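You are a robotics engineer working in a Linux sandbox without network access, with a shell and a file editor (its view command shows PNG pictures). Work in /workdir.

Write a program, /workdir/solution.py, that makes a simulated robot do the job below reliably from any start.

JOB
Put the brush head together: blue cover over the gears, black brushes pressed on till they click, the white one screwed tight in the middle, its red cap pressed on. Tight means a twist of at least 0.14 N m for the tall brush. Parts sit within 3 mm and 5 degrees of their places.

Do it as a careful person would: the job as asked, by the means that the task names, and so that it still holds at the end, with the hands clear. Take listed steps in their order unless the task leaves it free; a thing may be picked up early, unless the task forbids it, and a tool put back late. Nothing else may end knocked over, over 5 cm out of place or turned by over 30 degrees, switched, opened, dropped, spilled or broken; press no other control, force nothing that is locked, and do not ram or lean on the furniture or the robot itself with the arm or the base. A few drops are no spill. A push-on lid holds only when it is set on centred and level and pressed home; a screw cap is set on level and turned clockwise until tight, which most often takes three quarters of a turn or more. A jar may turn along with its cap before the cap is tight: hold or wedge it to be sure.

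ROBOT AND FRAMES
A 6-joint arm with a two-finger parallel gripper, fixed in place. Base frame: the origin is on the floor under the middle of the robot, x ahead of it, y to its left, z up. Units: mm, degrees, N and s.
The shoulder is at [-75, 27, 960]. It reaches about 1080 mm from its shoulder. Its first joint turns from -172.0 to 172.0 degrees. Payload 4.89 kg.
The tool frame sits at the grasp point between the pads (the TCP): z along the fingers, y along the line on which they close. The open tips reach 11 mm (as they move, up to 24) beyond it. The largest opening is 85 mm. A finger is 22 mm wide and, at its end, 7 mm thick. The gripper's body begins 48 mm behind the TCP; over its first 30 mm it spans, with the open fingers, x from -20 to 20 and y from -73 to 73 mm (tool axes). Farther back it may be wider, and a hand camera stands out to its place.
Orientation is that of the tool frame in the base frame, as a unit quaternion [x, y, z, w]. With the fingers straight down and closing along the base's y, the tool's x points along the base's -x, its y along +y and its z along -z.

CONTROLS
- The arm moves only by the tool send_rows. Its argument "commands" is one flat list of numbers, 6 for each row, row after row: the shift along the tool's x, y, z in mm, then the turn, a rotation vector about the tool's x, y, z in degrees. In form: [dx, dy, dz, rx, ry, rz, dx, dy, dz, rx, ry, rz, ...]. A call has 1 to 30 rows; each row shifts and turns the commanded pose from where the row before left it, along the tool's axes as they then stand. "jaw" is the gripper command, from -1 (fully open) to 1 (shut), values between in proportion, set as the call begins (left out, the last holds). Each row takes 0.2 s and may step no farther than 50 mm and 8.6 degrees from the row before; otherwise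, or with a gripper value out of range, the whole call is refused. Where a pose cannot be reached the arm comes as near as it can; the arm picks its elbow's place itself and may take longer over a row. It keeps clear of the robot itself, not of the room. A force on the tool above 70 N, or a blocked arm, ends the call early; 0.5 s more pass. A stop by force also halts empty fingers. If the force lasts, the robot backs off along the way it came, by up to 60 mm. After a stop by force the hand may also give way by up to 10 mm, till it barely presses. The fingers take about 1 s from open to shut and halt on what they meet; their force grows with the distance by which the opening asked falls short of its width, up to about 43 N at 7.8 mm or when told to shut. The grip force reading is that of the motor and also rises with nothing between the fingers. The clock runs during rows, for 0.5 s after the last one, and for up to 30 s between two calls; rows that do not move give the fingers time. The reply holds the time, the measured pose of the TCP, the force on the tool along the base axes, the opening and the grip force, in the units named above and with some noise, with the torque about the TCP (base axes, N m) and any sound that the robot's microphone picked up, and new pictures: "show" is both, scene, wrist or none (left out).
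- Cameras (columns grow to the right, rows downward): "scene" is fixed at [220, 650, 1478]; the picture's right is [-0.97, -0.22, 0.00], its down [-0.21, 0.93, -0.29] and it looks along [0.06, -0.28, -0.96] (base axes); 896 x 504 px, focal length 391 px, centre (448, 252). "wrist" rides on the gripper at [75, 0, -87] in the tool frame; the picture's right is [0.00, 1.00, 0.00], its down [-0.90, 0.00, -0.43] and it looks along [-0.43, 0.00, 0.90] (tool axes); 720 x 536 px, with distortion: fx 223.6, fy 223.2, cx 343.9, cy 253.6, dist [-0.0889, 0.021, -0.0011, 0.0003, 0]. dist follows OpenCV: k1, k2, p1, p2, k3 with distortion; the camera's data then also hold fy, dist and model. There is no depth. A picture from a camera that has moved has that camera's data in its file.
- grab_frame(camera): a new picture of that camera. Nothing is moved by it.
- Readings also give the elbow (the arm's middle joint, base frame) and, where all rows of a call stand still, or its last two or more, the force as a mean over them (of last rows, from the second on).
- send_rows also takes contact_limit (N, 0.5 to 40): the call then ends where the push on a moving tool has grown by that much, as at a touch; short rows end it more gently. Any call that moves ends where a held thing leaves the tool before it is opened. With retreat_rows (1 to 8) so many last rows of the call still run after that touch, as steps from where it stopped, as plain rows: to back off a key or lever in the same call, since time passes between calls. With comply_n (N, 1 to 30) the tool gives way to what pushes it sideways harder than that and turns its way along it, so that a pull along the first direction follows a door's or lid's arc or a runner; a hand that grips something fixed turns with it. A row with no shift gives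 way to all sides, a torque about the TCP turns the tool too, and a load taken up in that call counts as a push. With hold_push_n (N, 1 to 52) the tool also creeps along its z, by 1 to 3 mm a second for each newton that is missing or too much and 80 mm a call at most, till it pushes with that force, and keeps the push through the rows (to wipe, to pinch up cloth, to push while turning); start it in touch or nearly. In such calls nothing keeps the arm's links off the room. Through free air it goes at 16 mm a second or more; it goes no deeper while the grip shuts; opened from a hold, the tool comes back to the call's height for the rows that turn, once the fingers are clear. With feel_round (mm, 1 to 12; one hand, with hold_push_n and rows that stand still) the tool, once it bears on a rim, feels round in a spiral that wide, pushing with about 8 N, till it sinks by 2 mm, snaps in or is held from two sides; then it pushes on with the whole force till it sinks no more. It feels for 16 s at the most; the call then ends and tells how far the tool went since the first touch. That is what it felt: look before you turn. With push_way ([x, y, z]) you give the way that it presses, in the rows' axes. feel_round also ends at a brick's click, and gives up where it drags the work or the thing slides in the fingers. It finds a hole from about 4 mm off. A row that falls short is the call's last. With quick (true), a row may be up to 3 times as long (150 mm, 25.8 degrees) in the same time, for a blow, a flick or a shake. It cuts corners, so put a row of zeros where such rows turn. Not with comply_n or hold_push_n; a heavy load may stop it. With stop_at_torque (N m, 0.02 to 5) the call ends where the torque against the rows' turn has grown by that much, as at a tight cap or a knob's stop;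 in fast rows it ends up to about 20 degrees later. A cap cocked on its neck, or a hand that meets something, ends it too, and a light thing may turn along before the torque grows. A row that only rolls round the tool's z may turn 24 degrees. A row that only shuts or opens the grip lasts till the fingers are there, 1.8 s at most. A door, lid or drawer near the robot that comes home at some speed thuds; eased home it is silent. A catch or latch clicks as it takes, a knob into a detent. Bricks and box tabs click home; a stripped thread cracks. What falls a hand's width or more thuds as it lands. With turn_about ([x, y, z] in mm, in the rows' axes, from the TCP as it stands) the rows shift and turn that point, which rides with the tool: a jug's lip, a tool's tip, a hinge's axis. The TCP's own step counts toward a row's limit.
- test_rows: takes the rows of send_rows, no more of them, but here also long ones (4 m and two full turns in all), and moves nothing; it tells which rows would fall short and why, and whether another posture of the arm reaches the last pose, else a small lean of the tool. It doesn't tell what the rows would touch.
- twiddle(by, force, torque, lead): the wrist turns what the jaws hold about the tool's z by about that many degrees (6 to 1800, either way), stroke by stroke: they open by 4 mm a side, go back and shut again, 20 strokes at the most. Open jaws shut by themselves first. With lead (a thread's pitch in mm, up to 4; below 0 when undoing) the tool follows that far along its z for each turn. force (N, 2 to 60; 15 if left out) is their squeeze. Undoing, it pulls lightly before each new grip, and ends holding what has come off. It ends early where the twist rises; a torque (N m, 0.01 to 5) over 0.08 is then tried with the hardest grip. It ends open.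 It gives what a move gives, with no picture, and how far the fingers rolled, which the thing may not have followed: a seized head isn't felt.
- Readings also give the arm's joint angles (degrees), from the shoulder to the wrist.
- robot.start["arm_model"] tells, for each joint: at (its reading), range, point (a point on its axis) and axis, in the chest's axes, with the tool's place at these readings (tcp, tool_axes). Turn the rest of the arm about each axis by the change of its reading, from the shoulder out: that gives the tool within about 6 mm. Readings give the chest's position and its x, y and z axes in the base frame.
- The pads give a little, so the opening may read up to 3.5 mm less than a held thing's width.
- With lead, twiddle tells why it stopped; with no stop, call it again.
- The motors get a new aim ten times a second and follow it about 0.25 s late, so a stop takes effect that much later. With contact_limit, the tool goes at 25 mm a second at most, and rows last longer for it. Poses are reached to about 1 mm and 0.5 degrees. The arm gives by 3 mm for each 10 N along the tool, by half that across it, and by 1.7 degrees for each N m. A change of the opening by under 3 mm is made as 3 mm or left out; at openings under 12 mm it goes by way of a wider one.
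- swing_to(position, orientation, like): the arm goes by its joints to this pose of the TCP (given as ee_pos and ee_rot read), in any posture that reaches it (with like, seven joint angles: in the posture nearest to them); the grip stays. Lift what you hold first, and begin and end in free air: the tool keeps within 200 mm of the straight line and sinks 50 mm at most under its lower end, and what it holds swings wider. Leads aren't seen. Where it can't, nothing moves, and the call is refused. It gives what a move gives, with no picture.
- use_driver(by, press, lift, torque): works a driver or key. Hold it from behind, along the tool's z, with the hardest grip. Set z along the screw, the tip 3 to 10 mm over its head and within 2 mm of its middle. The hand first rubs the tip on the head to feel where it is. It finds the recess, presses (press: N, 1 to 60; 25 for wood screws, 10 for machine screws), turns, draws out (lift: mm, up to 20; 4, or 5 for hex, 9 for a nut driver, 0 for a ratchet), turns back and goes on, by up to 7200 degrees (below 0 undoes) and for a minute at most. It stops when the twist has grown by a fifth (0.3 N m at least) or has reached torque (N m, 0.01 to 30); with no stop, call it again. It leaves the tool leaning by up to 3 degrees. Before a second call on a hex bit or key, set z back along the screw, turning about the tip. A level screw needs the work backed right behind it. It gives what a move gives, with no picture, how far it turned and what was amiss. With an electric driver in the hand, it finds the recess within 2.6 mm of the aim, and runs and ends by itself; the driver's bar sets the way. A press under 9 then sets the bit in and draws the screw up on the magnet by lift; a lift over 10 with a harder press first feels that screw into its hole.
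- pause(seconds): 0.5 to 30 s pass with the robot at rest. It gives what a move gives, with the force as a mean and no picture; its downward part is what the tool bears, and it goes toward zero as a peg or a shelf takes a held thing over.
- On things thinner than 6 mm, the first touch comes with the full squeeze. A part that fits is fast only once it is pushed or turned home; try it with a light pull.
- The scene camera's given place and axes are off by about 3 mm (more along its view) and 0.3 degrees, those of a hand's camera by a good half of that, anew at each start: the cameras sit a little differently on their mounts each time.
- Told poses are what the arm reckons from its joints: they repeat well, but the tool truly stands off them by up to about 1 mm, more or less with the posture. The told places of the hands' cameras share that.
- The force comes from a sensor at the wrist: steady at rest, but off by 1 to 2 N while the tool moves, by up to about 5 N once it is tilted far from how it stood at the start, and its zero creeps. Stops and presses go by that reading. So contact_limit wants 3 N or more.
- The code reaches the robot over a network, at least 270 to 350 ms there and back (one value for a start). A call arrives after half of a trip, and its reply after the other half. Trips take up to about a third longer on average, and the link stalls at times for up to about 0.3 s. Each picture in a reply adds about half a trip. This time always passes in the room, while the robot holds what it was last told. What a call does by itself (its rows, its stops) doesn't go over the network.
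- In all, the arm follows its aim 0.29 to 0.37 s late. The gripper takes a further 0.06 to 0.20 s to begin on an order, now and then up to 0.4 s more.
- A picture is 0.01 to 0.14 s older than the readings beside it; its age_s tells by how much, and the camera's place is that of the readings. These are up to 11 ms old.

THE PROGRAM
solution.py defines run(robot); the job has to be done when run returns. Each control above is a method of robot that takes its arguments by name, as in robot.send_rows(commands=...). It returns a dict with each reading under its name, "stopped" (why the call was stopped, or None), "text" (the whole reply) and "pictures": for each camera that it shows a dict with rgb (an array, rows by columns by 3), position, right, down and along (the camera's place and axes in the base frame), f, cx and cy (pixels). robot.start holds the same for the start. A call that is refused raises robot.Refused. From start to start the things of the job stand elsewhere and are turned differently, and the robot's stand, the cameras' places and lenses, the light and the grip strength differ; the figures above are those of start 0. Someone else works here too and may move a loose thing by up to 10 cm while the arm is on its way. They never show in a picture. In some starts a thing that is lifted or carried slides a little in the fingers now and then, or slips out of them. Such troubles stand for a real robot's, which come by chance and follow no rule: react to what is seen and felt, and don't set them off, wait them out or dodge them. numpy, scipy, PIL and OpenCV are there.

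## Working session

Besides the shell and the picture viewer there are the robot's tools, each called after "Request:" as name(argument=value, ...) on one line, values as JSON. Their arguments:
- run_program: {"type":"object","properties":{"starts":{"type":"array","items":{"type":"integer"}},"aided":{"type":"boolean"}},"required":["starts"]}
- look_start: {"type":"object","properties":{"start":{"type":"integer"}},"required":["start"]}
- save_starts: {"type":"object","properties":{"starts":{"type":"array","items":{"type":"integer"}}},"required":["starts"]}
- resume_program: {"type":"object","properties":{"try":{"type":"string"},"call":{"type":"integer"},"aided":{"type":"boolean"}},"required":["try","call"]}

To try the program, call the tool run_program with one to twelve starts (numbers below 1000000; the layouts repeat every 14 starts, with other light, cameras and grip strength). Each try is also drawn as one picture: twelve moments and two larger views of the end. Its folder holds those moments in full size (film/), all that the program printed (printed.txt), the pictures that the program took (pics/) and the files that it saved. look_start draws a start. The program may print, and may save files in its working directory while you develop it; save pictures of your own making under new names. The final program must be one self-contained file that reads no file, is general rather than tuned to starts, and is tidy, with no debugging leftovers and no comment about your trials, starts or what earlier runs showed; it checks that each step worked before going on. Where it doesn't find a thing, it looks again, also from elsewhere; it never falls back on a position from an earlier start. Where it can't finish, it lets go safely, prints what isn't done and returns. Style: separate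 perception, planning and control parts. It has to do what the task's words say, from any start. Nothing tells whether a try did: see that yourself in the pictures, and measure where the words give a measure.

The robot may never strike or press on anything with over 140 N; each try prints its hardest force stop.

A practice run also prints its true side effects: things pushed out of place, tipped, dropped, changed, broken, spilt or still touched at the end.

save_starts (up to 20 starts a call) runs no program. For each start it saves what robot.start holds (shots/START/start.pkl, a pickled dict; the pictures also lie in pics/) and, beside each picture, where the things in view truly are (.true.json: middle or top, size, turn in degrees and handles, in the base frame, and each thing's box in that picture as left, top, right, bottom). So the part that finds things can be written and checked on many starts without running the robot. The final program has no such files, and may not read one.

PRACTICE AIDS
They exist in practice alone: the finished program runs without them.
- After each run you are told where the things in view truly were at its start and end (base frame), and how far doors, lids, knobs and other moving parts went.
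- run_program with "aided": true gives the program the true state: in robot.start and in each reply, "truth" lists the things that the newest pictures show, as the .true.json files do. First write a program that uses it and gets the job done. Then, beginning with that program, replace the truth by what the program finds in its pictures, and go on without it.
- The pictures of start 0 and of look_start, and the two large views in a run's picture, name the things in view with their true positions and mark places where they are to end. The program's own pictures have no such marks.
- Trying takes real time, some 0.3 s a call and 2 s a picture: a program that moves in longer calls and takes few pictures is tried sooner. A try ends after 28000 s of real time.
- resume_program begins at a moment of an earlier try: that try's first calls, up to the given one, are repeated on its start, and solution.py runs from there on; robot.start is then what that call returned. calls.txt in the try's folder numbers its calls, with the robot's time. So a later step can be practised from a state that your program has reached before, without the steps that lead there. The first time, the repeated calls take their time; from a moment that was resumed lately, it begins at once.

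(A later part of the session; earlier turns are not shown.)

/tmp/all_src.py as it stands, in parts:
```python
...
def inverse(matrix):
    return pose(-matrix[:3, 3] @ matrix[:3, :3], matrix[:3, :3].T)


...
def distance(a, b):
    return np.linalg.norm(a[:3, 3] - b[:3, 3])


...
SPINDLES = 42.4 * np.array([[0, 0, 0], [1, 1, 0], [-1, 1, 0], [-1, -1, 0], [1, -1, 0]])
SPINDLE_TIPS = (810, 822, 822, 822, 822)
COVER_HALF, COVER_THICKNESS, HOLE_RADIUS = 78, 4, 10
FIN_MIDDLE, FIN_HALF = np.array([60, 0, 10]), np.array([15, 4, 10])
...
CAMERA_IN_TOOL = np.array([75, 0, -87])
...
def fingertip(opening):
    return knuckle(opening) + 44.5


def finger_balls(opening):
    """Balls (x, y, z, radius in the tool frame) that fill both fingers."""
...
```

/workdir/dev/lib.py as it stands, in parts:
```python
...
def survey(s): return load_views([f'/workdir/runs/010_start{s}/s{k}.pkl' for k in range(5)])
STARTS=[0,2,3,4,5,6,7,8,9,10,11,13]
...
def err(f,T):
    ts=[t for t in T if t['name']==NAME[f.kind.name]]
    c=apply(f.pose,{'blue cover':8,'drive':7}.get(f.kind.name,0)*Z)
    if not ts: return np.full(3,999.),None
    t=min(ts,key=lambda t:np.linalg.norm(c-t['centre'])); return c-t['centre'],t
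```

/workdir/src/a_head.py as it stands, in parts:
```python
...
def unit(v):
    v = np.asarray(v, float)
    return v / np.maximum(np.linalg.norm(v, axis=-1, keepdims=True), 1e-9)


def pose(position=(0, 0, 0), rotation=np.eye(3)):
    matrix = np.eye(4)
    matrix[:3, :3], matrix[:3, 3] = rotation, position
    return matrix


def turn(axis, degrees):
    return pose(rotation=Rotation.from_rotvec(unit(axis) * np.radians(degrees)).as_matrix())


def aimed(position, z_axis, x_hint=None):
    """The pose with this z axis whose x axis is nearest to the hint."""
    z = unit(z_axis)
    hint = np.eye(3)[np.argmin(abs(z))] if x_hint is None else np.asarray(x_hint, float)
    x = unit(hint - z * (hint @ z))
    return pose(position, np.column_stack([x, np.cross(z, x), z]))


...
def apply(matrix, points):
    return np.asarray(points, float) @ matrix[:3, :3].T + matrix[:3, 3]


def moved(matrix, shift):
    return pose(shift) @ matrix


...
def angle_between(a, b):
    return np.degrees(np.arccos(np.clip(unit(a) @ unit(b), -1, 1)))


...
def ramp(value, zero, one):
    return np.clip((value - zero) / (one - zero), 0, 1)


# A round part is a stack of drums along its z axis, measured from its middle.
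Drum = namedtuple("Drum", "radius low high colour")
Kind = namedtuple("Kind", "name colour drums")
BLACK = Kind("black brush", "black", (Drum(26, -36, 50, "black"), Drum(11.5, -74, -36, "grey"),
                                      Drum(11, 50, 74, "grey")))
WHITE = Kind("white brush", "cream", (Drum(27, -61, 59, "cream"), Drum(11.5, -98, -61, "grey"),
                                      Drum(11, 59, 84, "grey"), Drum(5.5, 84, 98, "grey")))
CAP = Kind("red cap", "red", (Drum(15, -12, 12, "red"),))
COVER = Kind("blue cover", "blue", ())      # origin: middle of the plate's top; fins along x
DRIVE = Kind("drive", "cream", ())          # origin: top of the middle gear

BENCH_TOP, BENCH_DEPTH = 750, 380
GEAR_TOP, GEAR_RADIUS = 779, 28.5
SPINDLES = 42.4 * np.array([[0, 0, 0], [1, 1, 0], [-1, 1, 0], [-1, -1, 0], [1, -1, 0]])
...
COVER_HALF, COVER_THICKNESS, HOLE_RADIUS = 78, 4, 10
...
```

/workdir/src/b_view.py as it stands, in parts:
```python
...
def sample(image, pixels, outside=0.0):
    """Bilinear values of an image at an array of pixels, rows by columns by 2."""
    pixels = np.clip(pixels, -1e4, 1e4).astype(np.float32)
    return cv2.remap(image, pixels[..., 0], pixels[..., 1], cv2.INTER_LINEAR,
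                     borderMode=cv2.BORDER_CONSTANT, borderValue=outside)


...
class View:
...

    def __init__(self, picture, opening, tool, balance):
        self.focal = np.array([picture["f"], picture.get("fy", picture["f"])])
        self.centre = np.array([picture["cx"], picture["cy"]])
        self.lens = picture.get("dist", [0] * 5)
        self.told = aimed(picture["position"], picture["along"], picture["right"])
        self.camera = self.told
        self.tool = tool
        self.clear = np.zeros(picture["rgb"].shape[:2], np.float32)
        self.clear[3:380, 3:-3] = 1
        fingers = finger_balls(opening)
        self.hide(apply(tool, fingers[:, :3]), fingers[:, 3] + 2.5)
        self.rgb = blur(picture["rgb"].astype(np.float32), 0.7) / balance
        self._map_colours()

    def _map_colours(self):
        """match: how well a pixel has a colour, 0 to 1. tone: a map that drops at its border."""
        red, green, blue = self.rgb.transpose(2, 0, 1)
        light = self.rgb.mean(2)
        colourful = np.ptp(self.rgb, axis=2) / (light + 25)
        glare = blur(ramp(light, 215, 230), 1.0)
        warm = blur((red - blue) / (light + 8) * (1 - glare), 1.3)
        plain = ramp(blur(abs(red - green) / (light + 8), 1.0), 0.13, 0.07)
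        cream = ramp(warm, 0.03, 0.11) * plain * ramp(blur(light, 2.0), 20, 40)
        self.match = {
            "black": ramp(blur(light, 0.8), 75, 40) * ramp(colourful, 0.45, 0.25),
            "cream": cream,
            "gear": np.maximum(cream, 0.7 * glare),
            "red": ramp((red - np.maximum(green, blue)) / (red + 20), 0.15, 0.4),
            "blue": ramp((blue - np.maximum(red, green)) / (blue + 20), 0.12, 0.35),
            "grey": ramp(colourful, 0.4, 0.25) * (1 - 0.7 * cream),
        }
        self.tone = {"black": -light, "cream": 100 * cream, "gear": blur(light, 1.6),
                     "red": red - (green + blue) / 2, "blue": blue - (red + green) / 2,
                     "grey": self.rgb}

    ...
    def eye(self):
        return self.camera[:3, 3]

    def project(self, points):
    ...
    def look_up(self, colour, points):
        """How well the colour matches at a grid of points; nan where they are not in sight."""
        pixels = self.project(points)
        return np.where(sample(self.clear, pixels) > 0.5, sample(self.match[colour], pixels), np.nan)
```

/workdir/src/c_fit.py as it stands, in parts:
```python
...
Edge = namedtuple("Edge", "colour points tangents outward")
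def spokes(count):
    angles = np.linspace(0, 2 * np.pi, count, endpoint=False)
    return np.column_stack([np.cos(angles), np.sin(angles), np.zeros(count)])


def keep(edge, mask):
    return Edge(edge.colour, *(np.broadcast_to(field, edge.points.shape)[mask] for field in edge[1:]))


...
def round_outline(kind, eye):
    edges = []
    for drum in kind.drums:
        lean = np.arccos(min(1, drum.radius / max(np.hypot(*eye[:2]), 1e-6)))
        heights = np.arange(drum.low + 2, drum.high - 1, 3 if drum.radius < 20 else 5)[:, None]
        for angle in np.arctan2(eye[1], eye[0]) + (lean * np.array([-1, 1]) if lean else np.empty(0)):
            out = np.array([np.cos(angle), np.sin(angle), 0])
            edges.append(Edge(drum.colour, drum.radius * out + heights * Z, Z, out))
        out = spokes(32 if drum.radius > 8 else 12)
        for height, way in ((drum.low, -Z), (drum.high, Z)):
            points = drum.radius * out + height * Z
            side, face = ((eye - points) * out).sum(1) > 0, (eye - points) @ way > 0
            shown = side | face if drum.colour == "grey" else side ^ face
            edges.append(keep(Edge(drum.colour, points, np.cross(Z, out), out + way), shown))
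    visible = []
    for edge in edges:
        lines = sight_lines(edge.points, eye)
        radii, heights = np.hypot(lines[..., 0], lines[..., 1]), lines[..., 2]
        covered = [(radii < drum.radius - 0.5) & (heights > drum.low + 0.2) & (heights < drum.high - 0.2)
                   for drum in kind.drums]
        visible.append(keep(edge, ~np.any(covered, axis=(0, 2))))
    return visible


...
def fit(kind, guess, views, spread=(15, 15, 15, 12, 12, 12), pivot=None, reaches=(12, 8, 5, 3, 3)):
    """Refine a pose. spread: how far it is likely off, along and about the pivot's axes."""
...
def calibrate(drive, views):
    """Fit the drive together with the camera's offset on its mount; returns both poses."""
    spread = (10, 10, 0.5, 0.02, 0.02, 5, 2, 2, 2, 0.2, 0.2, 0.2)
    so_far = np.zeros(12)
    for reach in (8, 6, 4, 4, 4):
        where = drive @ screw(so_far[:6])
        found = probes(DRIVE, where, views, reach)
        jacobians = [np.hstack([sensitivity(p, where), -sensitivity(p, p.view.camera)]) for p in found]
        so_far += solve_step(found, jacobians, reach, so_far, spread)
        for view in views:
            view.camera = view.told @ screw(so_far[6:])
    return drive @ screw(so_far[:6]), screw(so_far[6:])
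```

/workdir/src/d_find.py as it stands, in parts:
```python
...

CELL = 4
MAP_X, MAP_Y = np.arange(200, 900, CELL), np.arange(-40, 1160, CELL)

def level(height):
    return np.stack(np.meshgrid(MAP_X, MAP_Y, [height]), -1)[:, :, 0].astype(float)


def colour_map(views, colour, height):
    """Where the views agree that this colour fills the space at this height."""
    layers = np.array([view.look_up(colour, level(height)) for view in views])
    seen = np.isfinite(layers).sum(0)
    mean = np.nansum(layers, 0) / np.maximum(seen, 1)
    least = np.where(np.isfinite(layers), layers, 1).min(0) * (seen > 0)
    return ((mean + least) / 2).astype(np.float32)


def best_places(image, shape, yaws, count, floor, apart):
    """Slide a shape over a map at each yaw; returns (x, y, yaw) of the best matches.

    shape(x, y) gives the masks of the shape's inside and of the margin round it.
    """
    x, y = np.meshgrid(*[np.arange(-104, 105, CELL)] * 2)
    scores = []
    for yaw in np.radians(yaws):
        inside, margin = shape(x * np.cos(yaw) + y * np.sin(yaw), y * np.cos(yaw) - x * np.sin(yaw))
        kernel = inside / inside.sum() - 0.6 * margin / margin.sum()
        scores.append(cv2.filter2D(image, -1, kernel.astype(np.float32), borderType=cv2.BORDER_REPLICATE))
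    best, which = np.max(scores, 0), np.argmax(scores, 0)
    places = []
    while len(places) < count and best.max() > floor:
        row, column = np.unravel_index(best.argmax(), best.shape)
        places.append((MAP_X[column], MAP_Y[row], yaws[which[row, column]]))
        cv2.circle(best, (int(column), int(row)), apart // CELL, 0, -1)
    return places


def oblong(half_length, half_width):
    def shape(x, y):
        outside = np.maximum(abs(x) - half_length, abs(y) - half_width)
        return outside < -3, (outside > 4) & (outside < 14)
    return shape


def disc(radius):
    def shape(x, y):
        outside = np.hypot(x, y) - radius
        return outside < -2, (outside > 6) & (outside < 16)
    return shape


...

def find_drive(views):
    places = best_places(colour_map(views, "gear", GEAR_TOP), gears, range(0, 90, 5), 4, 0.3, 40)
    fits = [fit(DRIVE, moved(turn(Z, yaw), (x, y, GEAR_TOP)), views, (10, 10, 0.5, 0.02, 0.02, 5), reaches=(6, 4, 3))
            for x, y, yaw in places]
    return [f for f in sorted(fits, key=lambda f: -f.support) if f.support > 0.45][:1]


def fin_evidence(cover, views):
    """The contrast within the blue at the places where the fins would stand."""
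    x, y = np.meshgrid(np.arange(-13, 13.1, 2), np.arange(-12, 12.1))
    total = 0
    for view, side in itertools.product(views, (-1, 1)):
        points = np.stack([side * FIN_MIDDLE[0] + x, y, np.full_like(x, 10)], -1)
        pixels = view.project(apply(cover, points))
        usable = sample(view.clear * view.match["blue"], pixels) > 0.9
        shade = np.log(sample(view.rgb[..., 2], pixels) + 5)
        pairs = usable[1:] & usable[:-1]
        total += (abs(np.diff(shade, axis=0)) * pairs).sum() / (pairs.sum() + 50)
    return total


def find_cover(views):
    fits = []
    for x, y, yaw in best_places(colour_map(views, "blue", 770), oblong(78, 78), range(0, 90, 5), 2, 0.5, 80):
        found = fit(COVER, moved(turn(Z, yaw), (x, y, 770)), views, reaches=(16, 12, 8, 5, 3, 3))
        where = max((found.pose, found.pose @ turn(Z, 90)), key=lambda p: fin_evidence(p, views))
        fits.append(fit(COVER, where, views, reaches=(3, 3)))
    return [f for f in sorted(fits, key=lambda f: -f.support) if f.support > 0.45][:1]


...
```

View /workdir/pics/a.png

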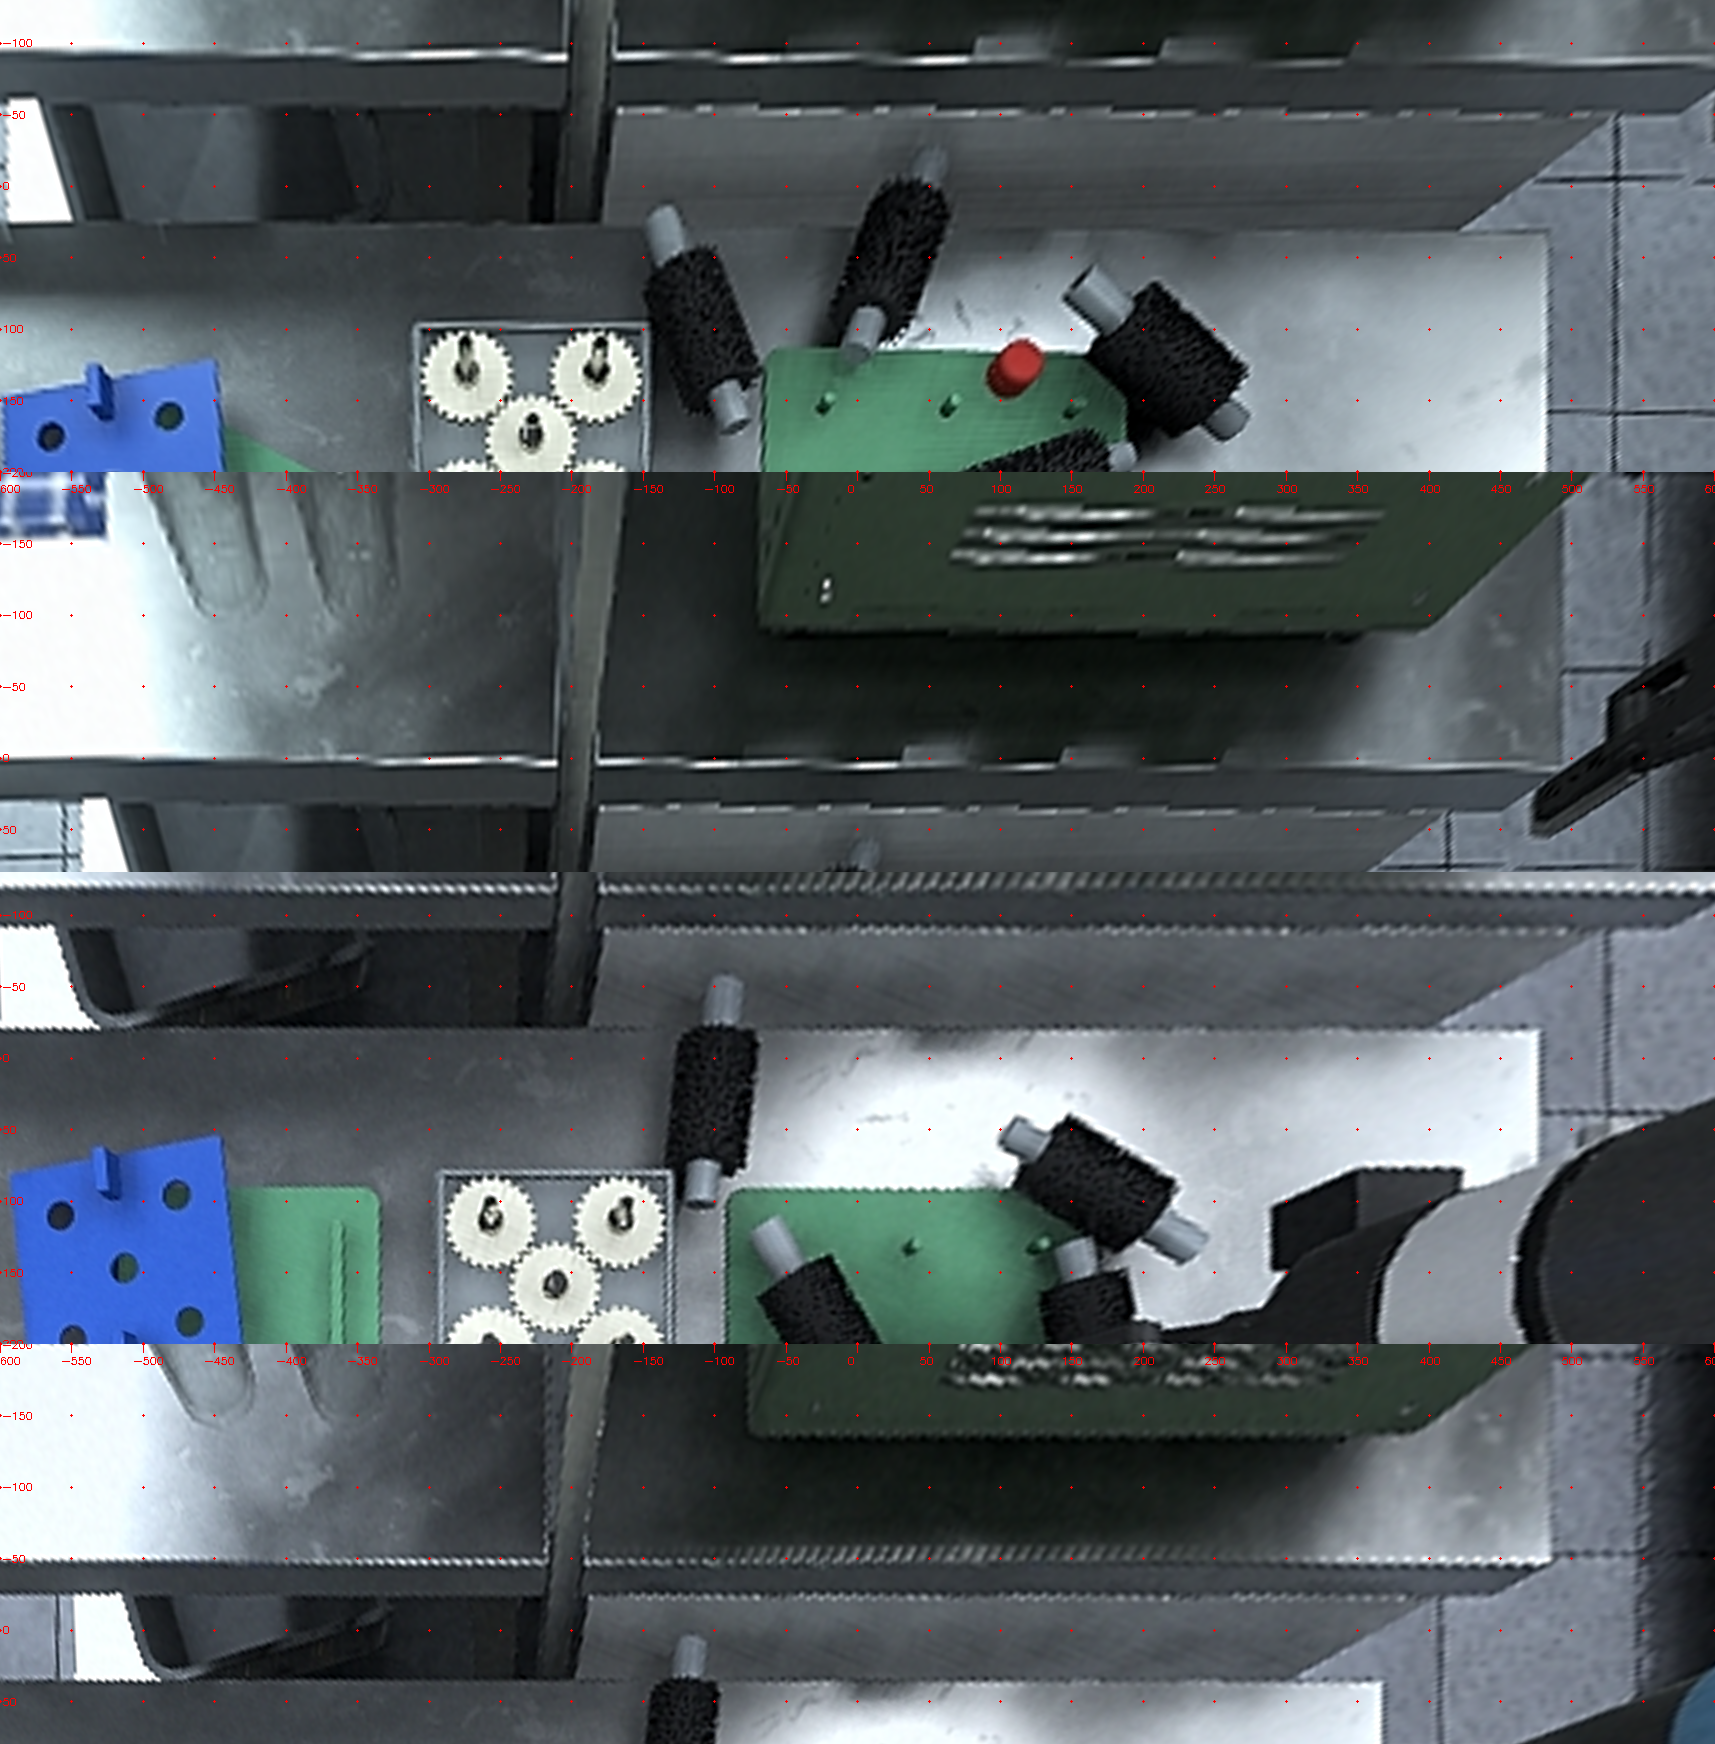

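```bash
cd /workdir; python - <<'E'
import re
s=open('src/a_head.py').read()
s=s.replace('''Drum = namedtuple("Drum", "radius low high colour")''','''Drum = namedtuple("Drum", "radius low high colour rounding", defaults=[0])''')
s=s.replace('''(Drum(15, -12, 12, "red"),))''','''(Drum(15, -12, 12, "red", 5),))''')
s=s.replace("BENCH_TOP, BENCH_DEPTH = 750, 380\n","""BENCH_TOP, BENCH_DEPTH, BENCH_LENGTH = 750, 382, 1380
BOARD_HALF, BOARD_TOP, PEG_TOP = (125, 85), 758, 774
PEGS = [(x, y) for x in (-85, 0, 85) for y in (-43, 43)]
""")
open('src/a_head.py','w').write(s)
s=open('src/b_view.py').read()
s=s.replace("def __init__(self, picture, opening, tool, balance):","def __init__(self, picture, opening, tool, balance, mount=np.eye(4)):").replace("self.camera = self.told\n","self.camera = self.told @ mount\n")
s=s.replace('''        self.match = {
''','''        redness = (red - np.maximum(green, blue)) / (red + 15)
        self.match = {
            "dark": ramp(np.log(light + 1), np.log(110), np.log(22)) * ramp(colourful, 0.45, 0.25),
            "green": ramp((green - np.maximum(red, blue)) / (green + 20), 0.06, 0.16),
''')
s=s.replace('''ramp((red - np.maximum(green, blue)) / (red + 20), 0.15, 0.4)''','ramp(redness, 0.12, 0.35)').replace('''"red": red - (green + blue) / 2,''','''"red": 150 * np.maximum(redness, 0),''')
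open('src/b_view.py','w').write(s)
s=open('src/c_fit.py').read()
s=s.replace("np.arange(drum.low + 2, drum.high - 1, 3","np.arange(drum.low + 2, drum.high - drum.rounding - 1, 3")
a=s.index("        for height, way in ((drum.low"); b=s.index("    visible = []")
s=s[:a]+'''        for height, way, rounding in ((drum.low, -Z, 0), (drum.high, Z, drum.rounding)):
            points = drum.radius * out + height * Z - rounding * (out + way)
            side, face = ((eye - points) * out).sum(1) > 0, (eye - points) @ way > 0
            normals = unit(np.cross(np.cross(Z, out), eye - points))
            points = points + rounding * normals * np.sign((normals * (out + way)).sum(1, keepdims=True))
            shown = side | face if drum.colour == "grey" else side ^ face
            edges.append(keep(Edge(drum.colour, points, np.cross(Z, out), out + way), shown))
'''+s[b:]
s=s.replace('''for drum in kind.drums]
        visible.append(keep(edge, ~np.any(covered, axis=(0, 2))))''','''for drum in kind.drums]
        visible.append(keep(edge, ~np.any(covered, axis=(0, 2)) | (len(kind.drums) == 1)))''')
s=s.replace("spread = (10, 10, 0.5, 0.02, 0.02, 5, 2, 2, 2, 0.2, 0.2, 0.2)","spread = (10, 10, 0.5, 0.02, 0.02, 5, 2, 2, 4, 0.2, 0.2, 0.2)")
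open('src/c_fit.py','w').write(s)

s=open('src/d_find.py').read()
s=s.replace("np.arange(200, 900, CELL), np.arange(-40, 1160, CELL)","np.arange(160, 960, CELL), np.arange(-200, 1300, CELL)")
s=s.replace('''def colour_map(views, colour, height):
    """Where the views agree that this colour fills the space at this height."""''','''def colour_map(views, colour, height, strict=0.5):
    """How much of this colour the views see at this height; strict weighs the one that sees least."""''')
s=s.replace("((mean + least) / 2).astype","((1 - strict) * mean + strict * least).astype")
s=s.replace("def best_places(image, shape, yaws, count, floor, apart):","def best_places(image, bench, shape, yaws, count, floor, apart):")
s=s.replace("inside / inside.sum() - 0.6 * margin","inside / inside.sum() - 0.8 * margin")
s=s.replace("np.arange(-104, 105, CELL)","np.arange(-168, 169, CELL)")
s=s.replace("    best, which = np.max(scores, 0), np.argmax(scores, 0)\n","    best, which = np.max(scores, 0) * on_bench(bench, level(0), 25), np.argmax(scores, 0)\n")
a=s.index("def find_drive"); b=s.index("def fin_evidence")
s=s[:a]+'''def straight_steps(views, axis, span):
    """For each row or column of the map: how clearly a step in colour runs along it."""
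    totals = []
    for view in views:
        pixels = view.project(level(BENCH_TOP))
        shade = np.log(sample(view.rgb, pixels) + 20)
        shade[sample(view.clear, pixels) < 0.5] = np.nan
        near, wide = (np.linalg.norm(np.roll(shade, gap, axis) - np.roll(shade, -gap, axis), axis=2) for gap in (1, 3))
        steps = np.minimum(np.minimum(near, wide) - 0.3 * wide, 0.3).compress(span, 1 - axis)
        totals.append([np.nansum(steps, 1 - axis), np.isfinite(steps).sum(1 - axis)])
    total, count = np.sum(totals, 0)
    return np.maximum(total, 0) / (count + 20)


def find_bench(views):
    """The front and back edges of the bench (x) and its end (y)."""
    steps = straight_steps(views, 1, MAP_Y > 0)
    backs = np.interp(MAP_X + BENCH_DEPTH, MAP_X, steps, right=0)
    front = float(MAP_X[np.argmax(steps * backs)])
    steps = straight_steps(views, 0, (MAP_X > front + 20) & (MAP_X < front + BENCH_DEPTH - 20))
    return Bench(front, front + BENCH_DEPTH, float(MAP_Y[np.argmax(steps * (MAP_Y < 160))]))


def on_bench(bench, points, overhang=0):
    x, y = points[..., 0], points[..., 1]
    return (x > bench.front - overhang) & (x < bench.back + overhang) & (y > bench.end - overhang)


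def find_board(views, bench):
    """The pose of the green board with the pegs, or None."""
    places = best_places(colour_map(views, "green", BOARD_TOP, 0), bench, oblong(*BOARD_HALF),
                         range(0, 180, 3), 2, 0.25, 150)
    nearest = min(places, key=lambda place: place[1], default=None)
    return nearest and moved(turn(Z, nearest[2]), (*nearest[:2], 0))


def drive_fits(views, bench):
    places = best_places(colour_map(views, "gear", GEAR_TOP), bench, gears, range(0, 90, 5), 4, 0.25, 40)
    return [fit(DRIVE, moved(turn(Z, yaw), (x, y, GEAR_TOP)), views, (10, 10, 2, 0.02, 0.02, 5), reaches=(6, 4, 3))
            for x, y, yaw in places]


'''+s[b:]
a=s.index("def find_cover"); 
s=s[:a]+'''def cover_fits(views, bench):
    fits = []
    for x, y, yaw in best_places(colour_map(views, "blue", 772), bench, oblong(COVER_HALF, COVER_HALF),
                                 range(0, 90, 5), 2, 0.4, 80):
        found = fit(COVER, moved(turn(Z, yaw), (x, y, 772)), views, reaches=(16, 12, 8, 5, 3, 3))
        where = max((found.pose, found.pose @ turn(Z, 90)), key=lambda p: fin_evidence(p, views))
        fits.append(fit(COVER, where, views, reaches=(3, 3)))
    return fits


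def end_for_end(kind, where):
    """The other way round, with the main drum in the same place."""
    middle = (kind.drums[0].low + kind.drums[0].high) / 2 * Z
    return where @ pose(middle) @ turn(X, 180) @ pose(-middle)


def fit_either_way(kind, guess, views):
    first = fit(kind, guess, views)
    if first.support < 0.2:
        return first
    return max((fit(kind, where, views, reaches=(5, 3)) for where in (first.pose, end_for_end(kind, first.pose))),
               key=lambda found: found.support)


def brush_fits(kind, views, bench):
    bristles, colour = kind.drums[0], "dark" if kind is BLACK else kind.colour
    middle, half = (bristles.low + bristles.high) / 2, (bristles.high - bristles.low) / 2
    lying = best_places(colour_map(views, colour, 780), bench, oblong(half, bristles.radius),
                        range(0, 180, 10), 10, 0.3, 44)
    guesses = [aimed((x, y, 780), turn(Z, yaw)[:3, 0]) for x, y, yaw in lying]
    height = BOARD_TOP - kind.drums[1].low + middle
    column = np.mean([colour_map(views, colour, height + share * half, 0.2) for share in (-0.8, -0.3, 0.3, 0.8)], 0)
    guesses += [pose((x, y, height)) for x, y, _ in best_places(column, bench, disc(bristles.radius), [0], 4, 0.2, 44)]
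    return [fit_either_way(kind, guess @ pose(-middle * Z), views) for guess in guesses]


def cap_fits(views, bench):
    fits = []
    for x, y, _ in best_places(colour_map(views, "red", 767), bench, disc(14), [0], 3, 0.35, 40):
        fits.append(fit(CAP, pose((x, y, 766)), views, (10, 10, 10, 25, 25, 1), reaches=(8, 5, 3, 3, 3)))
    return fits


def filling(found, views):
    """How well the colour matches all over a round part's main drum."""
    drum = found.kind.drums[0]
    heights = np.linspace(drum.low + 5, drum.high - 5, 8)[:, None, None] * Z
    points = apply(found.pose, heights + 0.7 * drum.radius * spokes(8))
    matches = np.array([view.look_up(drum.colour, points) for view in views])
    return np.nansum(matches) / (np.isfinite(matches).sum() + 1)


def overlap(a, b):
    """Whether two fitted parts would have to share their room."""
    if not a.kind.drums or not b.kind.drums:
        return a.kind is b.kind
    cores = [apply(f.pose, np.linspace(f.kind.drums[0].low + 12, f.kind.drums[0].high - 12, 9)[:, None] * Z)
             for f in (a, b)]
    gap = np.linalg.norm(cores[0][:, None] - cores[1], axis=2).min()
    return gap < 0.75 * (a.kind.drums[0].radius + b.kind.drums[0].radius)


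def find(kind, views, bench):
    """All the things of one kind that the views show, the clearest first."""
    fits = (drive_fits(views, bench) if kind is DRIVE else cover_fits(views, bench) if kind is COVER
            else cap_fits(views, bench) if kind is CAP else brush_fits(kind, views, bench))
    accepted = []
    for found in sorted(fits, key=lambda f: -f.support):
        if (found.support > 0.36 and on_bench(bench, found.pose[:3, 3], 20) and found.pose[2, 3] > BENCH_TOP
                and (not kind.drums or filling(found, views) > 0.45)
                and not any(overlap(found, other) for other in accepted)):
            accepted.append(found)
    return accepted
'''
s=s.replace("CELL = 4\n",'Bench = namedtuple("Bench", "front back end")\n\nCELL = 4\n')
open('src/d_find.py','w').write(s)
E
cat > dev/t1.py <<'E'
exec(open('dev/lib.py').read())
import time
for s in STARTS:
    V,T=survey(s); t0=time.time(); B=find_bench(V); b=find_board(V,B); tb=[t for t in T if 'brush board' in t['name']]
    print('==',s,tuple(B),b[:2,3],'%.0f'%np.degrees(np.arctan2(b[1,0],b[0,0])),[(t['centre'],t['yaw']) for t in tb])
    for k in (DRIVE,COVER,CAP,BLACK,WHITE):
        out=[]
        for f in find(k,V,B):
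            e,t=err(f,T); out.append('%.2f/%.2f e%.0f t%.0f'%(f.support,filling(f,V) if k.drums else 0,np.linalg.norm(e[:2]),angle_between(f.pose[:3,2],Z)-t['tilt']))
        print('   ',k.name[:5],' | '.join(out),end='')
    print('  %.1fs'%(time.time()-t0))
E
python dev/t1.py
```

```text
== 0 (284.0, 666.0, 24.0) [472. 464.] 90 [([470.0, 465.0, 762.0], -90.0)]
    drive 0.63/0.00 e1 t0    blue  0.78/0.00 e1 t-0    red c 0.67/0.99 e1 t-17    black 0.73/0.99 e2 t1 | 0.67/0.95 e1 t-0 | 0.56/0.98 e4 t8 | 0.47/0.91 e2 t-2 | 0.40/0.76 e497 t-2 | 0.39/0.80 e361 t-17    white 0.63/0.96 e1 t-0  4.3s
== 2 (284.0, 666.0, 156.0) [468. 412.] 90 [([470.0, 415.0, 762.0], -90.0)]
    drive 0.61/0.00 e0 t0    blue  0.85/0.00 e1 t-1    red c 0.80/0.99 e1 t6    black 0.71/0.99 e1 t-1 | 0.71/0.98 e1 t1 | 0.60/0.89 e2 t0 | 0.54/0.91 e1 t-0 | 0.42/0.80 e659 t8    white 0.67/0.96 e1 t-0  4.3s
== 3 (288.0, 670.0, 156.0) [480. 408.] 90 [([476.0, 405.0, 762.0], -91.0)]
    drive 0.63/0.00 e2 t0    blue  0.91/0.00 e2 t-0    red c 0.67/0.99 e2 t4    black 0.81/0.76 e2 t0 | 0.75/0.95 e1 t-1 | 0.70/0.98 e2 t1 | 0.67/0.97 e1 t-1 | 0.38/0.78 e677 t19    white 0.69/0.96 e2 t0  3.1s
== 4 (384.0, 766.0, 144.0) [572. 364.] 90 [([570.0, 365.0, 762.0], -90.0)]
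    drive 0.75/0.00 e2 t0    blue  0.87/0.00 e2 t-1    red c 0.68/1.00 e2 t8    black 0.64/0.92 e1 t-1 | 0.54/0.83 e3 t-10 | 0.46/0.81 e788 t10    white 0.71/0.98 e3 t-0  4.3s
== 5 (284.0, 666.0, 120.0) [472. 364.] 90 [([470.0, 365.0, 762.0], -90.0)]
    drive 0.65/0.00 e1 t0    blue  0.80/0.00 e2 t-1    red c 0.71/0.99 e2 t-28    black 0.74/0.94 e1 t0 | 0.72/0.98 e2 t-1 | 0.71/0.98 e2 t1 | 0.68/0.96 e2 t0    white 0.67/0.97 e0 t-0  4.0s
== 6 (288.0, 670.0, 148.0) [460. 420.] 90 [([454.0, 423.0, 762.0], -90.0)]
    drive 0.62/0.00 e3 t0    blue  0.86/0.00 e3 t1    red c 0.70/0.92 e3 t11    black 0.78/0.99 e3 t0 | 0.75/0.98 e3 t0 | 0.68/0.93 e2 t1 | 0.46/0.86 e2 t-1 | 0.41/0.76 e637 t6    white 0.81/0.75 e2 t0  3.3s
== 7 (284.0, 666.0, 136.0) [468. 364.] 90 [([470.0, 365.0, 762.0], -90.0)]
    drive 0.62/0.00 e3 t0    blue  0.81/0.00 e3 t-0    red c 0.64/0.99 e3 t10    black 0.69/0.98 e1 t1 | 0.69/0.97 e1 t-1 | 0.66/0.97 e2 t-1 | 0.41/0.90 e2 t-0    white 0.68/0.99 e2 t-1  3.4s
== 8 (436.0, 818.0, 148.0) [620. 364.] 90 [([620.0, 365.0, 762.0], -90.0)]
    drive 0.77/0.00 e2 t0    blue  0.85/0.00 e4 t1    red c 0.73/0.99 e0 t10    black 0.76/0.94 e2 t2 | 0.69/0.98 e2 t-0 | 0.69/0.99 e2 t1 | 0.66/0.99 e1 t1    white 0.72/0.98 e1 t5 | 0.37/0.82 e845 t8  4.1s
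== 9 (288.0, 670.0, 136.0) [432. 400.] 81 [([429.0, 403.0, 762.0], -99.0)]
    drive 0.50/0.00 e2 t0    blue  0.63/0.00 e3 t-0    red c 0.66/0.99 e5 t-14    black 0.80/0.77 e2 t1 | 0.69/0.98 e2 t-1 | 0.55/0.95 e3 t0 | 0.53/0.92 e2 t-1 | 0.39/0.75 e665 t12    white 0.53/0.93 e11 t-1  3.4s
== 10 (388.0, 770.0, 140.0) [572. 412.] 90 [([570.0, 415.0, 762.0], -90.0)]
    drive 0.72/0.00 e4 t0    blue  0.82/0.00 e4 t-0    red c 0.65/0.99 e3 t6    black 0.75/0.97 e3 t0 | 0.73/0.98 e3 t0 | 0.71/0.91 e4 t-1 | 0.67/0.95 e2 t-2 | 0.48/0.84 e682 t9    white 0.69/0.96 e4 t1  3.9s
== 11 (384.0, 766.0, 144.0) [572. 368.] 90 [([570.0, 365.0, 762.0], -90.0)]
    drive 0.80/0.00 e1 t0    blue  0.70/0.00 e3 t-0    red c 0.65/0.99 e2 t16    black 0.77/0.99 e1 t-0 | 0.74/0.98 e2 t1 | 0.64/0.97 e2 t-1 | 0.55/0.93 e1 t-1 | 0.44/0.78 e663 t10    white 0.73/0.97 e1 t0  4.5s
== 13 (384.0, 766.0, 28.0) [568. 464.] 90 [([570.0, 465.0, 762.0], -90.0)]
    drive 0.63/0.00 e2 t0    blue  0.79/0.00 e4 t-0    red c 0.85/0.99 e2 t1    black 0.80/0.94 e2 t0 | 0.76/0.96 e0 t1 | 0.67/0.97 e1 t-4 | 0.60/0.97 e2 t-3 | 0.43/0.77 e586 t-3    white 0.69/0.97 e1 t2 | 0.36/0.56 e751 t5  4.1s
```

```bash
cd /workdir; cat > src/e_plan.py <<'E'


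# ======================================================================================
# Planning
# ======================================================================================

# ---- Kinematics of the arm, in the posture with the elbow up --------------------------

SHOULDER = np.array([60, 0, 960.0])
UPPER_ARM, FOREARM, SIDE_STEP, WRIST_LINK, HAND_LENGTH = 425, 392, 134, 100, 242.1
JOINT_LOW, JOINT_HIGH = np.array([-165, -90, 9, -60, 14, -172]), np.array([165, 108, 158, 266, 164, 172])


def arm_frames(joints):
    """The tool's pose, the points elbow, first and last wrist joint, and the arm plane's normal."""
    q1, q2, q3, q4, q5, q6 = np.radians(joints)
    out, side = np.array([np.cos(q1), np.sin(q1), 0]), np.array([-np.sin(q1), np.cos(q1), 0])
    elbow = SHOULDER + UPPER_ARM * (np.sin(q2) * out + np.cos(q2) * Z)
    wrist = elbow + FOREARM * (np.sin(q2 + q3) * out + np.cos(q2 + q3) * Z)
    pitch = q2 + q3 - q4
    link, down = np.cos(pitch) * out - np.sin(pitch) * Z, -np.sin(pitch) * out - np.cos(pitch) * Z
    hand = wrist + SIDE_STEP * side + WRIST_LINK * link
    z = np.sin(q5) * down + np.cos(q5) * side
    rolled = np.cos(q5) * down - np.sin(q5) * side
    x, y = -np.cos(q6) * link - np.sin(q6) * rolled, np.sin(q6) * link - np.cos(q6) * rolled
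    return pose(hand + HAND_LENGTH * z, np.column_stack([x, y, z])), elbow, wrist, hand, side


def joints_for(tool):
    """The joint angles for a pose of the tool, or None if it is out of reach."""
    z = tool[:3, 2]
    hand = tool[:3, 3] - HAND_LENGTH * z - SHOULDER
    if np.hypot(*hand[:2]) < SIDE_STEP + 20:
        return None
    q1 = np.arctan2(hand[1], hand[0]) - np.arcsin(SIDE_STEP / np.hypot(*hand[:2]))
    out, side = np.array([np.cos(q1), np.sin(q1), 0]), np.array([-np.sin(q1), np.cos(q1), 0])
    pitch = np.arctan2(-z @ out, -z[2])
    link = np.cos(pitch) * out - np.sin(pitch) * Z
    wrist = hand - WRIST_LINK * link
    bend = ((wrist @ out) ** 2 + wrist[2] ** 2 - UPPER_ARM ** 2 - FOREARM ** 2) / (2 * UPPER_ARM * FOREARM)
    if abs(bend) > 1:
        return None
    q3 = np.arccos(bend)
    q2 = np.arctan2(wrist @ out, wrist[2]) - np.arctan2(FOREARM * np.sin(q3), UPPER_ARM + FOREARM * bend)
    q6 = np.arctan2(tool[:3, 1] @ link, -tool[:3, 0] @ link)
    return np.degrees([q1, q2, q3, q2 + q3 - pitch, np.arccos(np.clip(z @ side, -1, 1)), q6])


def within_limits(joints):
    return joints is not None and bool(np.all((joints > JOINT_LOW) & (joints < JOINT_HIGH)))


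# ---- Room: solids that the robot's balls have to keep off -----------------------------

Solid = namedtuple("Solid", "pose half round")

HAND_BALLS = np.array([(0, -18, -82, 26), (0, 18, -82, 26), (0, 0, -102, 42), (0, 0, -130, 45), (0, 0, -165, 45),
                       (0, 0, -200, 52), (80, 0, -98, 30), (55, 0, -120, 22), (-45, 0, -105, 28)], float)
NO_BALLS = np.empty((0, 4))


def block(low, high):
    low, high = np.array(low, float), np.array(high, float)
    return Solid(pose((low + high) / 2), (high - low) / 2, False)


def post(where, radius, low, high):
    return Solid(where @ pose((low + high) / 2 * Z), np.array([radius, 1e3, (high - low) / 2]), True)


def furniture(bench):
    """The bench; behind it a counter with a post, a machine and a shelf; the robot's stand."""
    front, back, end = bench
    return [block((front, end, 0), (back, end + BENCH_LENGTH, BENCH_TOP)),
            block((back + 25, -900, 0), (2000, 2000, 862)),
            block((back + 25, end + 645, 0), (2000, end + 707, 2000)),
            block((back + 105, -900, 0), (2000, 2000, 2000)),
            block((back, -900, 1450), (2000, 2000, 2000)),
            block((-250, -150, 0), (190, 150, 830))]


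def board_solids(board):
    return [Solid(board @ pose(BENCH_TOP * Z), np.array([*BOARD_HALF, BOARD_TOP - BENCH_TOP]), False)] + [
        post(board @ pose((x, y, 0)), 6.5, BENCH_TOP, PEG_TOP) for x, y in PEGS]


def solids(kind, where):
    if kind is DRIVE:
        return [Solid(where @ pose(-13 * Z), np.array([82, 82, 17]), False)] + [
            post(where @ pose(place), 8, 0, tip - GEAR_TOP) for place, tip in zip(SPINDLES, SPINDLE_TIPS)]
    if kind is COVER:
        plate = Solid(where @ pose(-COVER_THICKNESS / 2 * Z), np.array([COVER_HALF, COVER_HALF, COVER_THICKNESS / 2]), False)
        return [plate] + [Solid(where @ pose(FIN_MIDDLE * [side, 1, 1]), FIN_HALF, False) for side in (-1, 1)]
    return [post(where, drum.radius + 0.5, drum.low, drum.high) for drum in kind.drums]


def part_balls(kind, where):
    """Balls that wrap a part."""
    if kind is COVER:
        balls = [(x, y, 0, 16) for x, y in itertools.product(np.linspace(-68, 68, 7), repeat=2)]
        balls += [(side * FIN_MIDDLE[0], 0, 10, 18) for side in (-1, 1)]
    else:
        balls = [(0, 0, z, drum.radius + 3) for drum in kind.drums
                 for z in np.linspace(drum.low + 6, drum.high - 6, int((drum.high - drum.low) / 15) + 1)]
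    balls = np.array(balls, float)
    return np.column_stack([apply(where, balls[:, :3]), balls[:, 3]])


class Room:
    """A set of solids, and how far the robot with a given opening and load stays from them."""

    def __init__(self, obstacles, opening, load=NO_BALLS):
        self.axes = np.array([solid.pose[:3, :3] for solid in obstacles])
        self.origins = np.array([inverse(solid.pose)[:3, 3] for solid in obstacles])
        self.halves = np.array([solid.half for solid in obstacles])
        self.round = np.array([solid.round for solid in obstacles])
        self.hand = np.vstack([finger_balls(opening), HAND_BALLS, load])

    def gap(self, balls):
        local = balls[:, :3] @ self.axes + self.origins[:, None]
        local[self.round, :, 0] = np.hypot(local[self.round, :, 0], local[self.round, :, 1])
        local[self.round, :, 1] = 0
        beyond = abs(local) - self.halves[:, None]
        gaps = np.linalg.norm(np.maximum(beyond, 0), axis=2) + np.minimum(beyond.max(2), 0)
        return (gaps - balls[:, 3]).min()

    def clearance(self, joints):
        tool, elbow, wrist, hand, side = arm_frames(joints)
        centres = apply(tool, self.hand[:, :3])
        forearm = np.linspace(elbow, wrist, 9)
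        links = np.vstack([forearm, np.linspace(SHOULDER, elbow, 6) + SIDE_STEP * side,
                           [wrist + share * SIDE_STEP * side for share in (-0.1, 0.5, 1)], hand])
        own = (np.linalg.norm(centres[:, None] - links[:-3], axis=2) - self.hand[:, 3:]).min() - 60
        return min(own, self.gap(np.vstack([np.column_stack([centres, self.hand[:, 3]]),
                                            np.column_stack([links, np.full(len(links), 64)])])))

    def worst(self, poses):
        """The least clearance along a short series of poses; -inf if the arm can't follow it."""
        joints = [joints_for(tool) for tool in poses]
        if not all(within_limits(q) for q in joints) or abs(np.diff(joints, axis=0)).max(initial=0) > 45:
            return -np.inf
        return min(self.clearance(q) for q in joints)


# ---- Routes ---------------------------------------------------------------------------

def route(room, start, goal, centre=np.zeros(3)):
    """Poses that lead from one free pose to another, or None.

    The point centre of the tool frame goes straight, and no higher than it has to. Failing that
    the joints go straight, with the upper arm raised on the way.
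    """
    first, last = joints_for(start), joints_for(goal)
    if first is None or last is None:
        return None
    count = int(max(abs(last - first).max() / 4, distance(start, goal) / 15, 8))
    shares = np.linspace(0, 1, count + 1)
    swing = first + shares[:, None] * (last - first)
    rise = np.sin(np.pi / 2 * np.minimum(1, 3.5 * np.minimum(shares, 1 - shares)))
    needed = np.minimum(min(room.clearance(first), 14) - 1 + 60 * shares,
                        min(room.clearance(last), 14) - 1 + 60 * (1 - shares)).clip(max=14)
    low, high = np.minimum.reduce([first, last, JOINT_LOW]) - 1, np.maximum.reduce([first, last, JOINT_HIGH]) + 1

    def straight(lift):
        line = np.linspace(apply(start, centre), apply(goal, centre), count + 1) + lift * rise[:, None] * Z
        turns = [arm_frames(q)[0][:3, :3] for q in swing]
        return [joints_for(pose(point - rotation @ centre, rotation)) for point, rotation in zip(line, turns)]

    ways = itertools.chain((straight(lift) for lift in (0, 30, 60, 100, 150, 210)),
                           (swing - np.outer(rise, [0, lean, 0, 0, 0, 0]) for lean in (0, 5, 10, 18, 28)))
    for way in ways:
        if (all(q is not None and np.all((q > low) & (q < high)) for q in way)
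                and abs(np.diff(way, axis=0)).max() < 25
                and all(room.clearance(q) >= need for q, need in zip(way, needed))):
            return [arm_frames(q)[0] for q in way[1:]]
    return None


def travel(start, goal):
    """The largest turn of a joint between two poses."""
    first, last = joints_for(start), joints_for(goal)
    return np.inf if first is None or last is None else abs(last - first).max()


def crowding(clearance, least=1.5):
    """The cost of a clearance."""
    return np.inf if clearance < least else 6 * max(0, 1 - clearance / 14) ** 2


# ---- Places to look from --------------------------------------------------------------

def camera_at(eye, forward, heading):
    """The tool pose that has the camera at eye, its side of the hand toward heading (degrees)."""
    return aimed(eye, forward, turn(Z, heading)[:3, 0]) @ pose(-CAMERA_IN_TOOL)


def lookouts(target, away, lean, bearing, headings):
    """Tool poses with the camera aimed at the target, leaning from straight above toward bearing."""
    way = (turn(Z, bearing) @ turn(Y, lean))[:3, 2]
    return [camera_at(np.asarray(target) + away * way, -way, heading) for heading in headings]


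def sweep(shift=0):
    """Poses that survey the bench from end to end, each with stand-ins that lean further."""
    stops = [(500, 50, -8), (560, 210, 0), (480, 340, 0), (560, 470, 0), (470, 590, 8), (510, 720, 24)]
    return [[camera_at((x + shift - 3 * extra, y - 3 * extra, 1110 + extra), turn(X, lean + extra)[:3, :3] @ -Z, -90)
             for extra in (0, 8, 16)] for x, y, lean in stops]


# ---- Grasps ---------------------------------------------------------------------------

# hold: the tool's pose in the part's frame; width: what the jaws meet; opening: on the way in.
Grasp = namedtuple("Grasp", "hold width opening cost")
Plan = namedtuple("Plan", "cost grasp place")

APPROACH, LIFT = 60, 55


def round_hold(floor, slant, bearing):
    """The hand on a round part, slanted off its axis, the camera toward the part's lower end.

    The lowest corner of the pads stays at the height floor.
    """
    tool = turn(Y, slant) @ aimed((0, 0, 0), -Z, X)
    corner = np.array([22 * np.cos(np.radians(slant)) - 11, 0, floor])
    return turn(Z, bearing) @ moved(tool, corner - apply(tool, (11, 0, fingertip(25))))


def fin_hold(across, slant):
    """The hand on the cover's fin at +x, slanted about the closing line, the camera on top."""
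    tool = turn(Z, across) @ turn(Y, slant) @ aimed((0, 0, 0), -Z, -X)
    sine, cosine = np.sin(np.radians(slant)), np.cos(np.radians(slant))
    lowest = turn(Z, across)[:3, 0] * (11 * cosine - 3 * sine) + (FIN_MIDDLE[0], 0, 2.5)
    return moved(tool, lowest - apply(tool, (-11, 0, fingertip(25))))


def grasps(kind, where):
    """The ways to hold a part that come at it from above, the better ones first."""
    if kind is COVER:
        found = [Grasp(turn(Z, fin) @ fin_hold(across, slant), width, width + 18, extra + slant / 30)
                 for fin in (0, 180) for slant in (0, 12, 24, 36, 46, 56)
                 for across, width, extra in ((90, 30, 0), (270, 30, 0), (180, 8, 0.3), (0, 8, 1.5))]
    else:
        floor, width = (-9, 30) if kind is CAP else (kind.drums[0].high + 3, 22)
        slants = (0, 15, 30, 45, 60) if kind is CAP else (55, 45, 65, 78, 90)
        upward = (where[:3, :3].T @ Z)[:2]
        top = np.degrees(np.arctan2(upward[1], upward[0]))
        found = [Grasp(round_hold(floor, slant, top + roll), width, width + spare, 0.35 * rank + extra)
                 for rank, slant in enumerate(slants) for roll in range(-180, 180, 15)
                 for spare, extra in ((22, 0), (11, 1))]
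    leans = [angle_between((where @ grasp.hold)[:3, 2], -Z) for grasp in found]
    found = [grasp._replace(cost=grasp.cost + max(0, lean - 40) / 25) for grasp, lean in zip(found, leans) if lean < 70]
    return sorted(found, key=lambda grasp: grasp.cost)


def pick_poses(tool):
    return [tool @ pose(-share * APPROACH * Z) for share in (1, 0.6, 0.3, 0.12, 0)] + [
        moved(tool, share * LIFT * Z) for share in (0.2, 0.5, 1)]


def best_place(room, hold, places, rise):
    """The cheapest of a part's equivalent places for a hold: (cost, place)."""
    options = []
    for place in places:
        tool = place @ hold
        poses = [moved(tool, share * rise * Z) for share in (1, 0.5, 0)] + [tool @ pose(-35 * Z)]
        cost = crowding(room.worst(poses), 4)
        if cost < np.inf:
            joints = joints_for(poses[0])
            strain = max(0, 30 - joints[2]) + max(0, abs(joints[4] - 90) - 45) + max(0, abs(joints[5]) - 150)
            options.append((cost + strain / 15, place))
    return options
E
python - <<'E'
import os; os.chdir('/workdir')
exec(open('dev/lib.py').read())
import importlib.util
ns={}; exec(open('dev/base0.py').read(),ns)
rng=np.random.default_rng(0)
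for i in range(5):
    q=rng.uniform([0,0,20,0,20,-170],[90,60,120,200,160,170]); T=arm_frames(q)[0]; p,R=ns['fk'](q)
    print(abs(T[:3,3]-p).max().round(6),abs(T[:3,:3]-R).max().round(6),abs(joints_for(T)-q).max().round(6))
ns2=dict(ns); exec(open('dev/exp0.py').read(),ns2)
print(ns2['stub_grasp']([0,0,0],Z,X,50,45)); print(round_hold(52,45,0))
print(fin_hold(270,38)); print(fin_hold(180,0)); print(fin_hold(180,36))
E
```

```text
0.0 0.0 0.0
0.0 0.0 0.0
0.0 0.0 0.0
0.0 0.0 0.0
0.0 0.0 0.0
(array([12.5,  0. , 77.1]), array([[ 0.7,  0. , -0.7],
       [ 0. , -1. , -0. ],
       [-0.7,  0. , -0.7]]))
[[ 0.7  0.  -0.7 13.8]
 [ 0.  -1.   0.   0. ]
 [-0.7  0.  -0.7 76.8]
 [ 0.   0.   0.   1. ]]
[[  0.    1.    0.   60. ]
 [  0.8  -0.    0.6 -13. ]
 [  0.6   0.   -0.8  28.3]
 [  0.    0.    0.    1. ]]
[[ 1.  -0.   0.  60. ]
 [-0.  -1.   0.   0. ]
 [ 0.   0.  -1.  26.6]
 [ 0.   0.   0.   1. ]]
[[ 0.8 -0.   0.6 47.6]
 [-0.  -1.  -0.   0. ]
 [ 0.6  0.  -0.8 28.5]
 [ 0.   0.   0.   1. ]]
```

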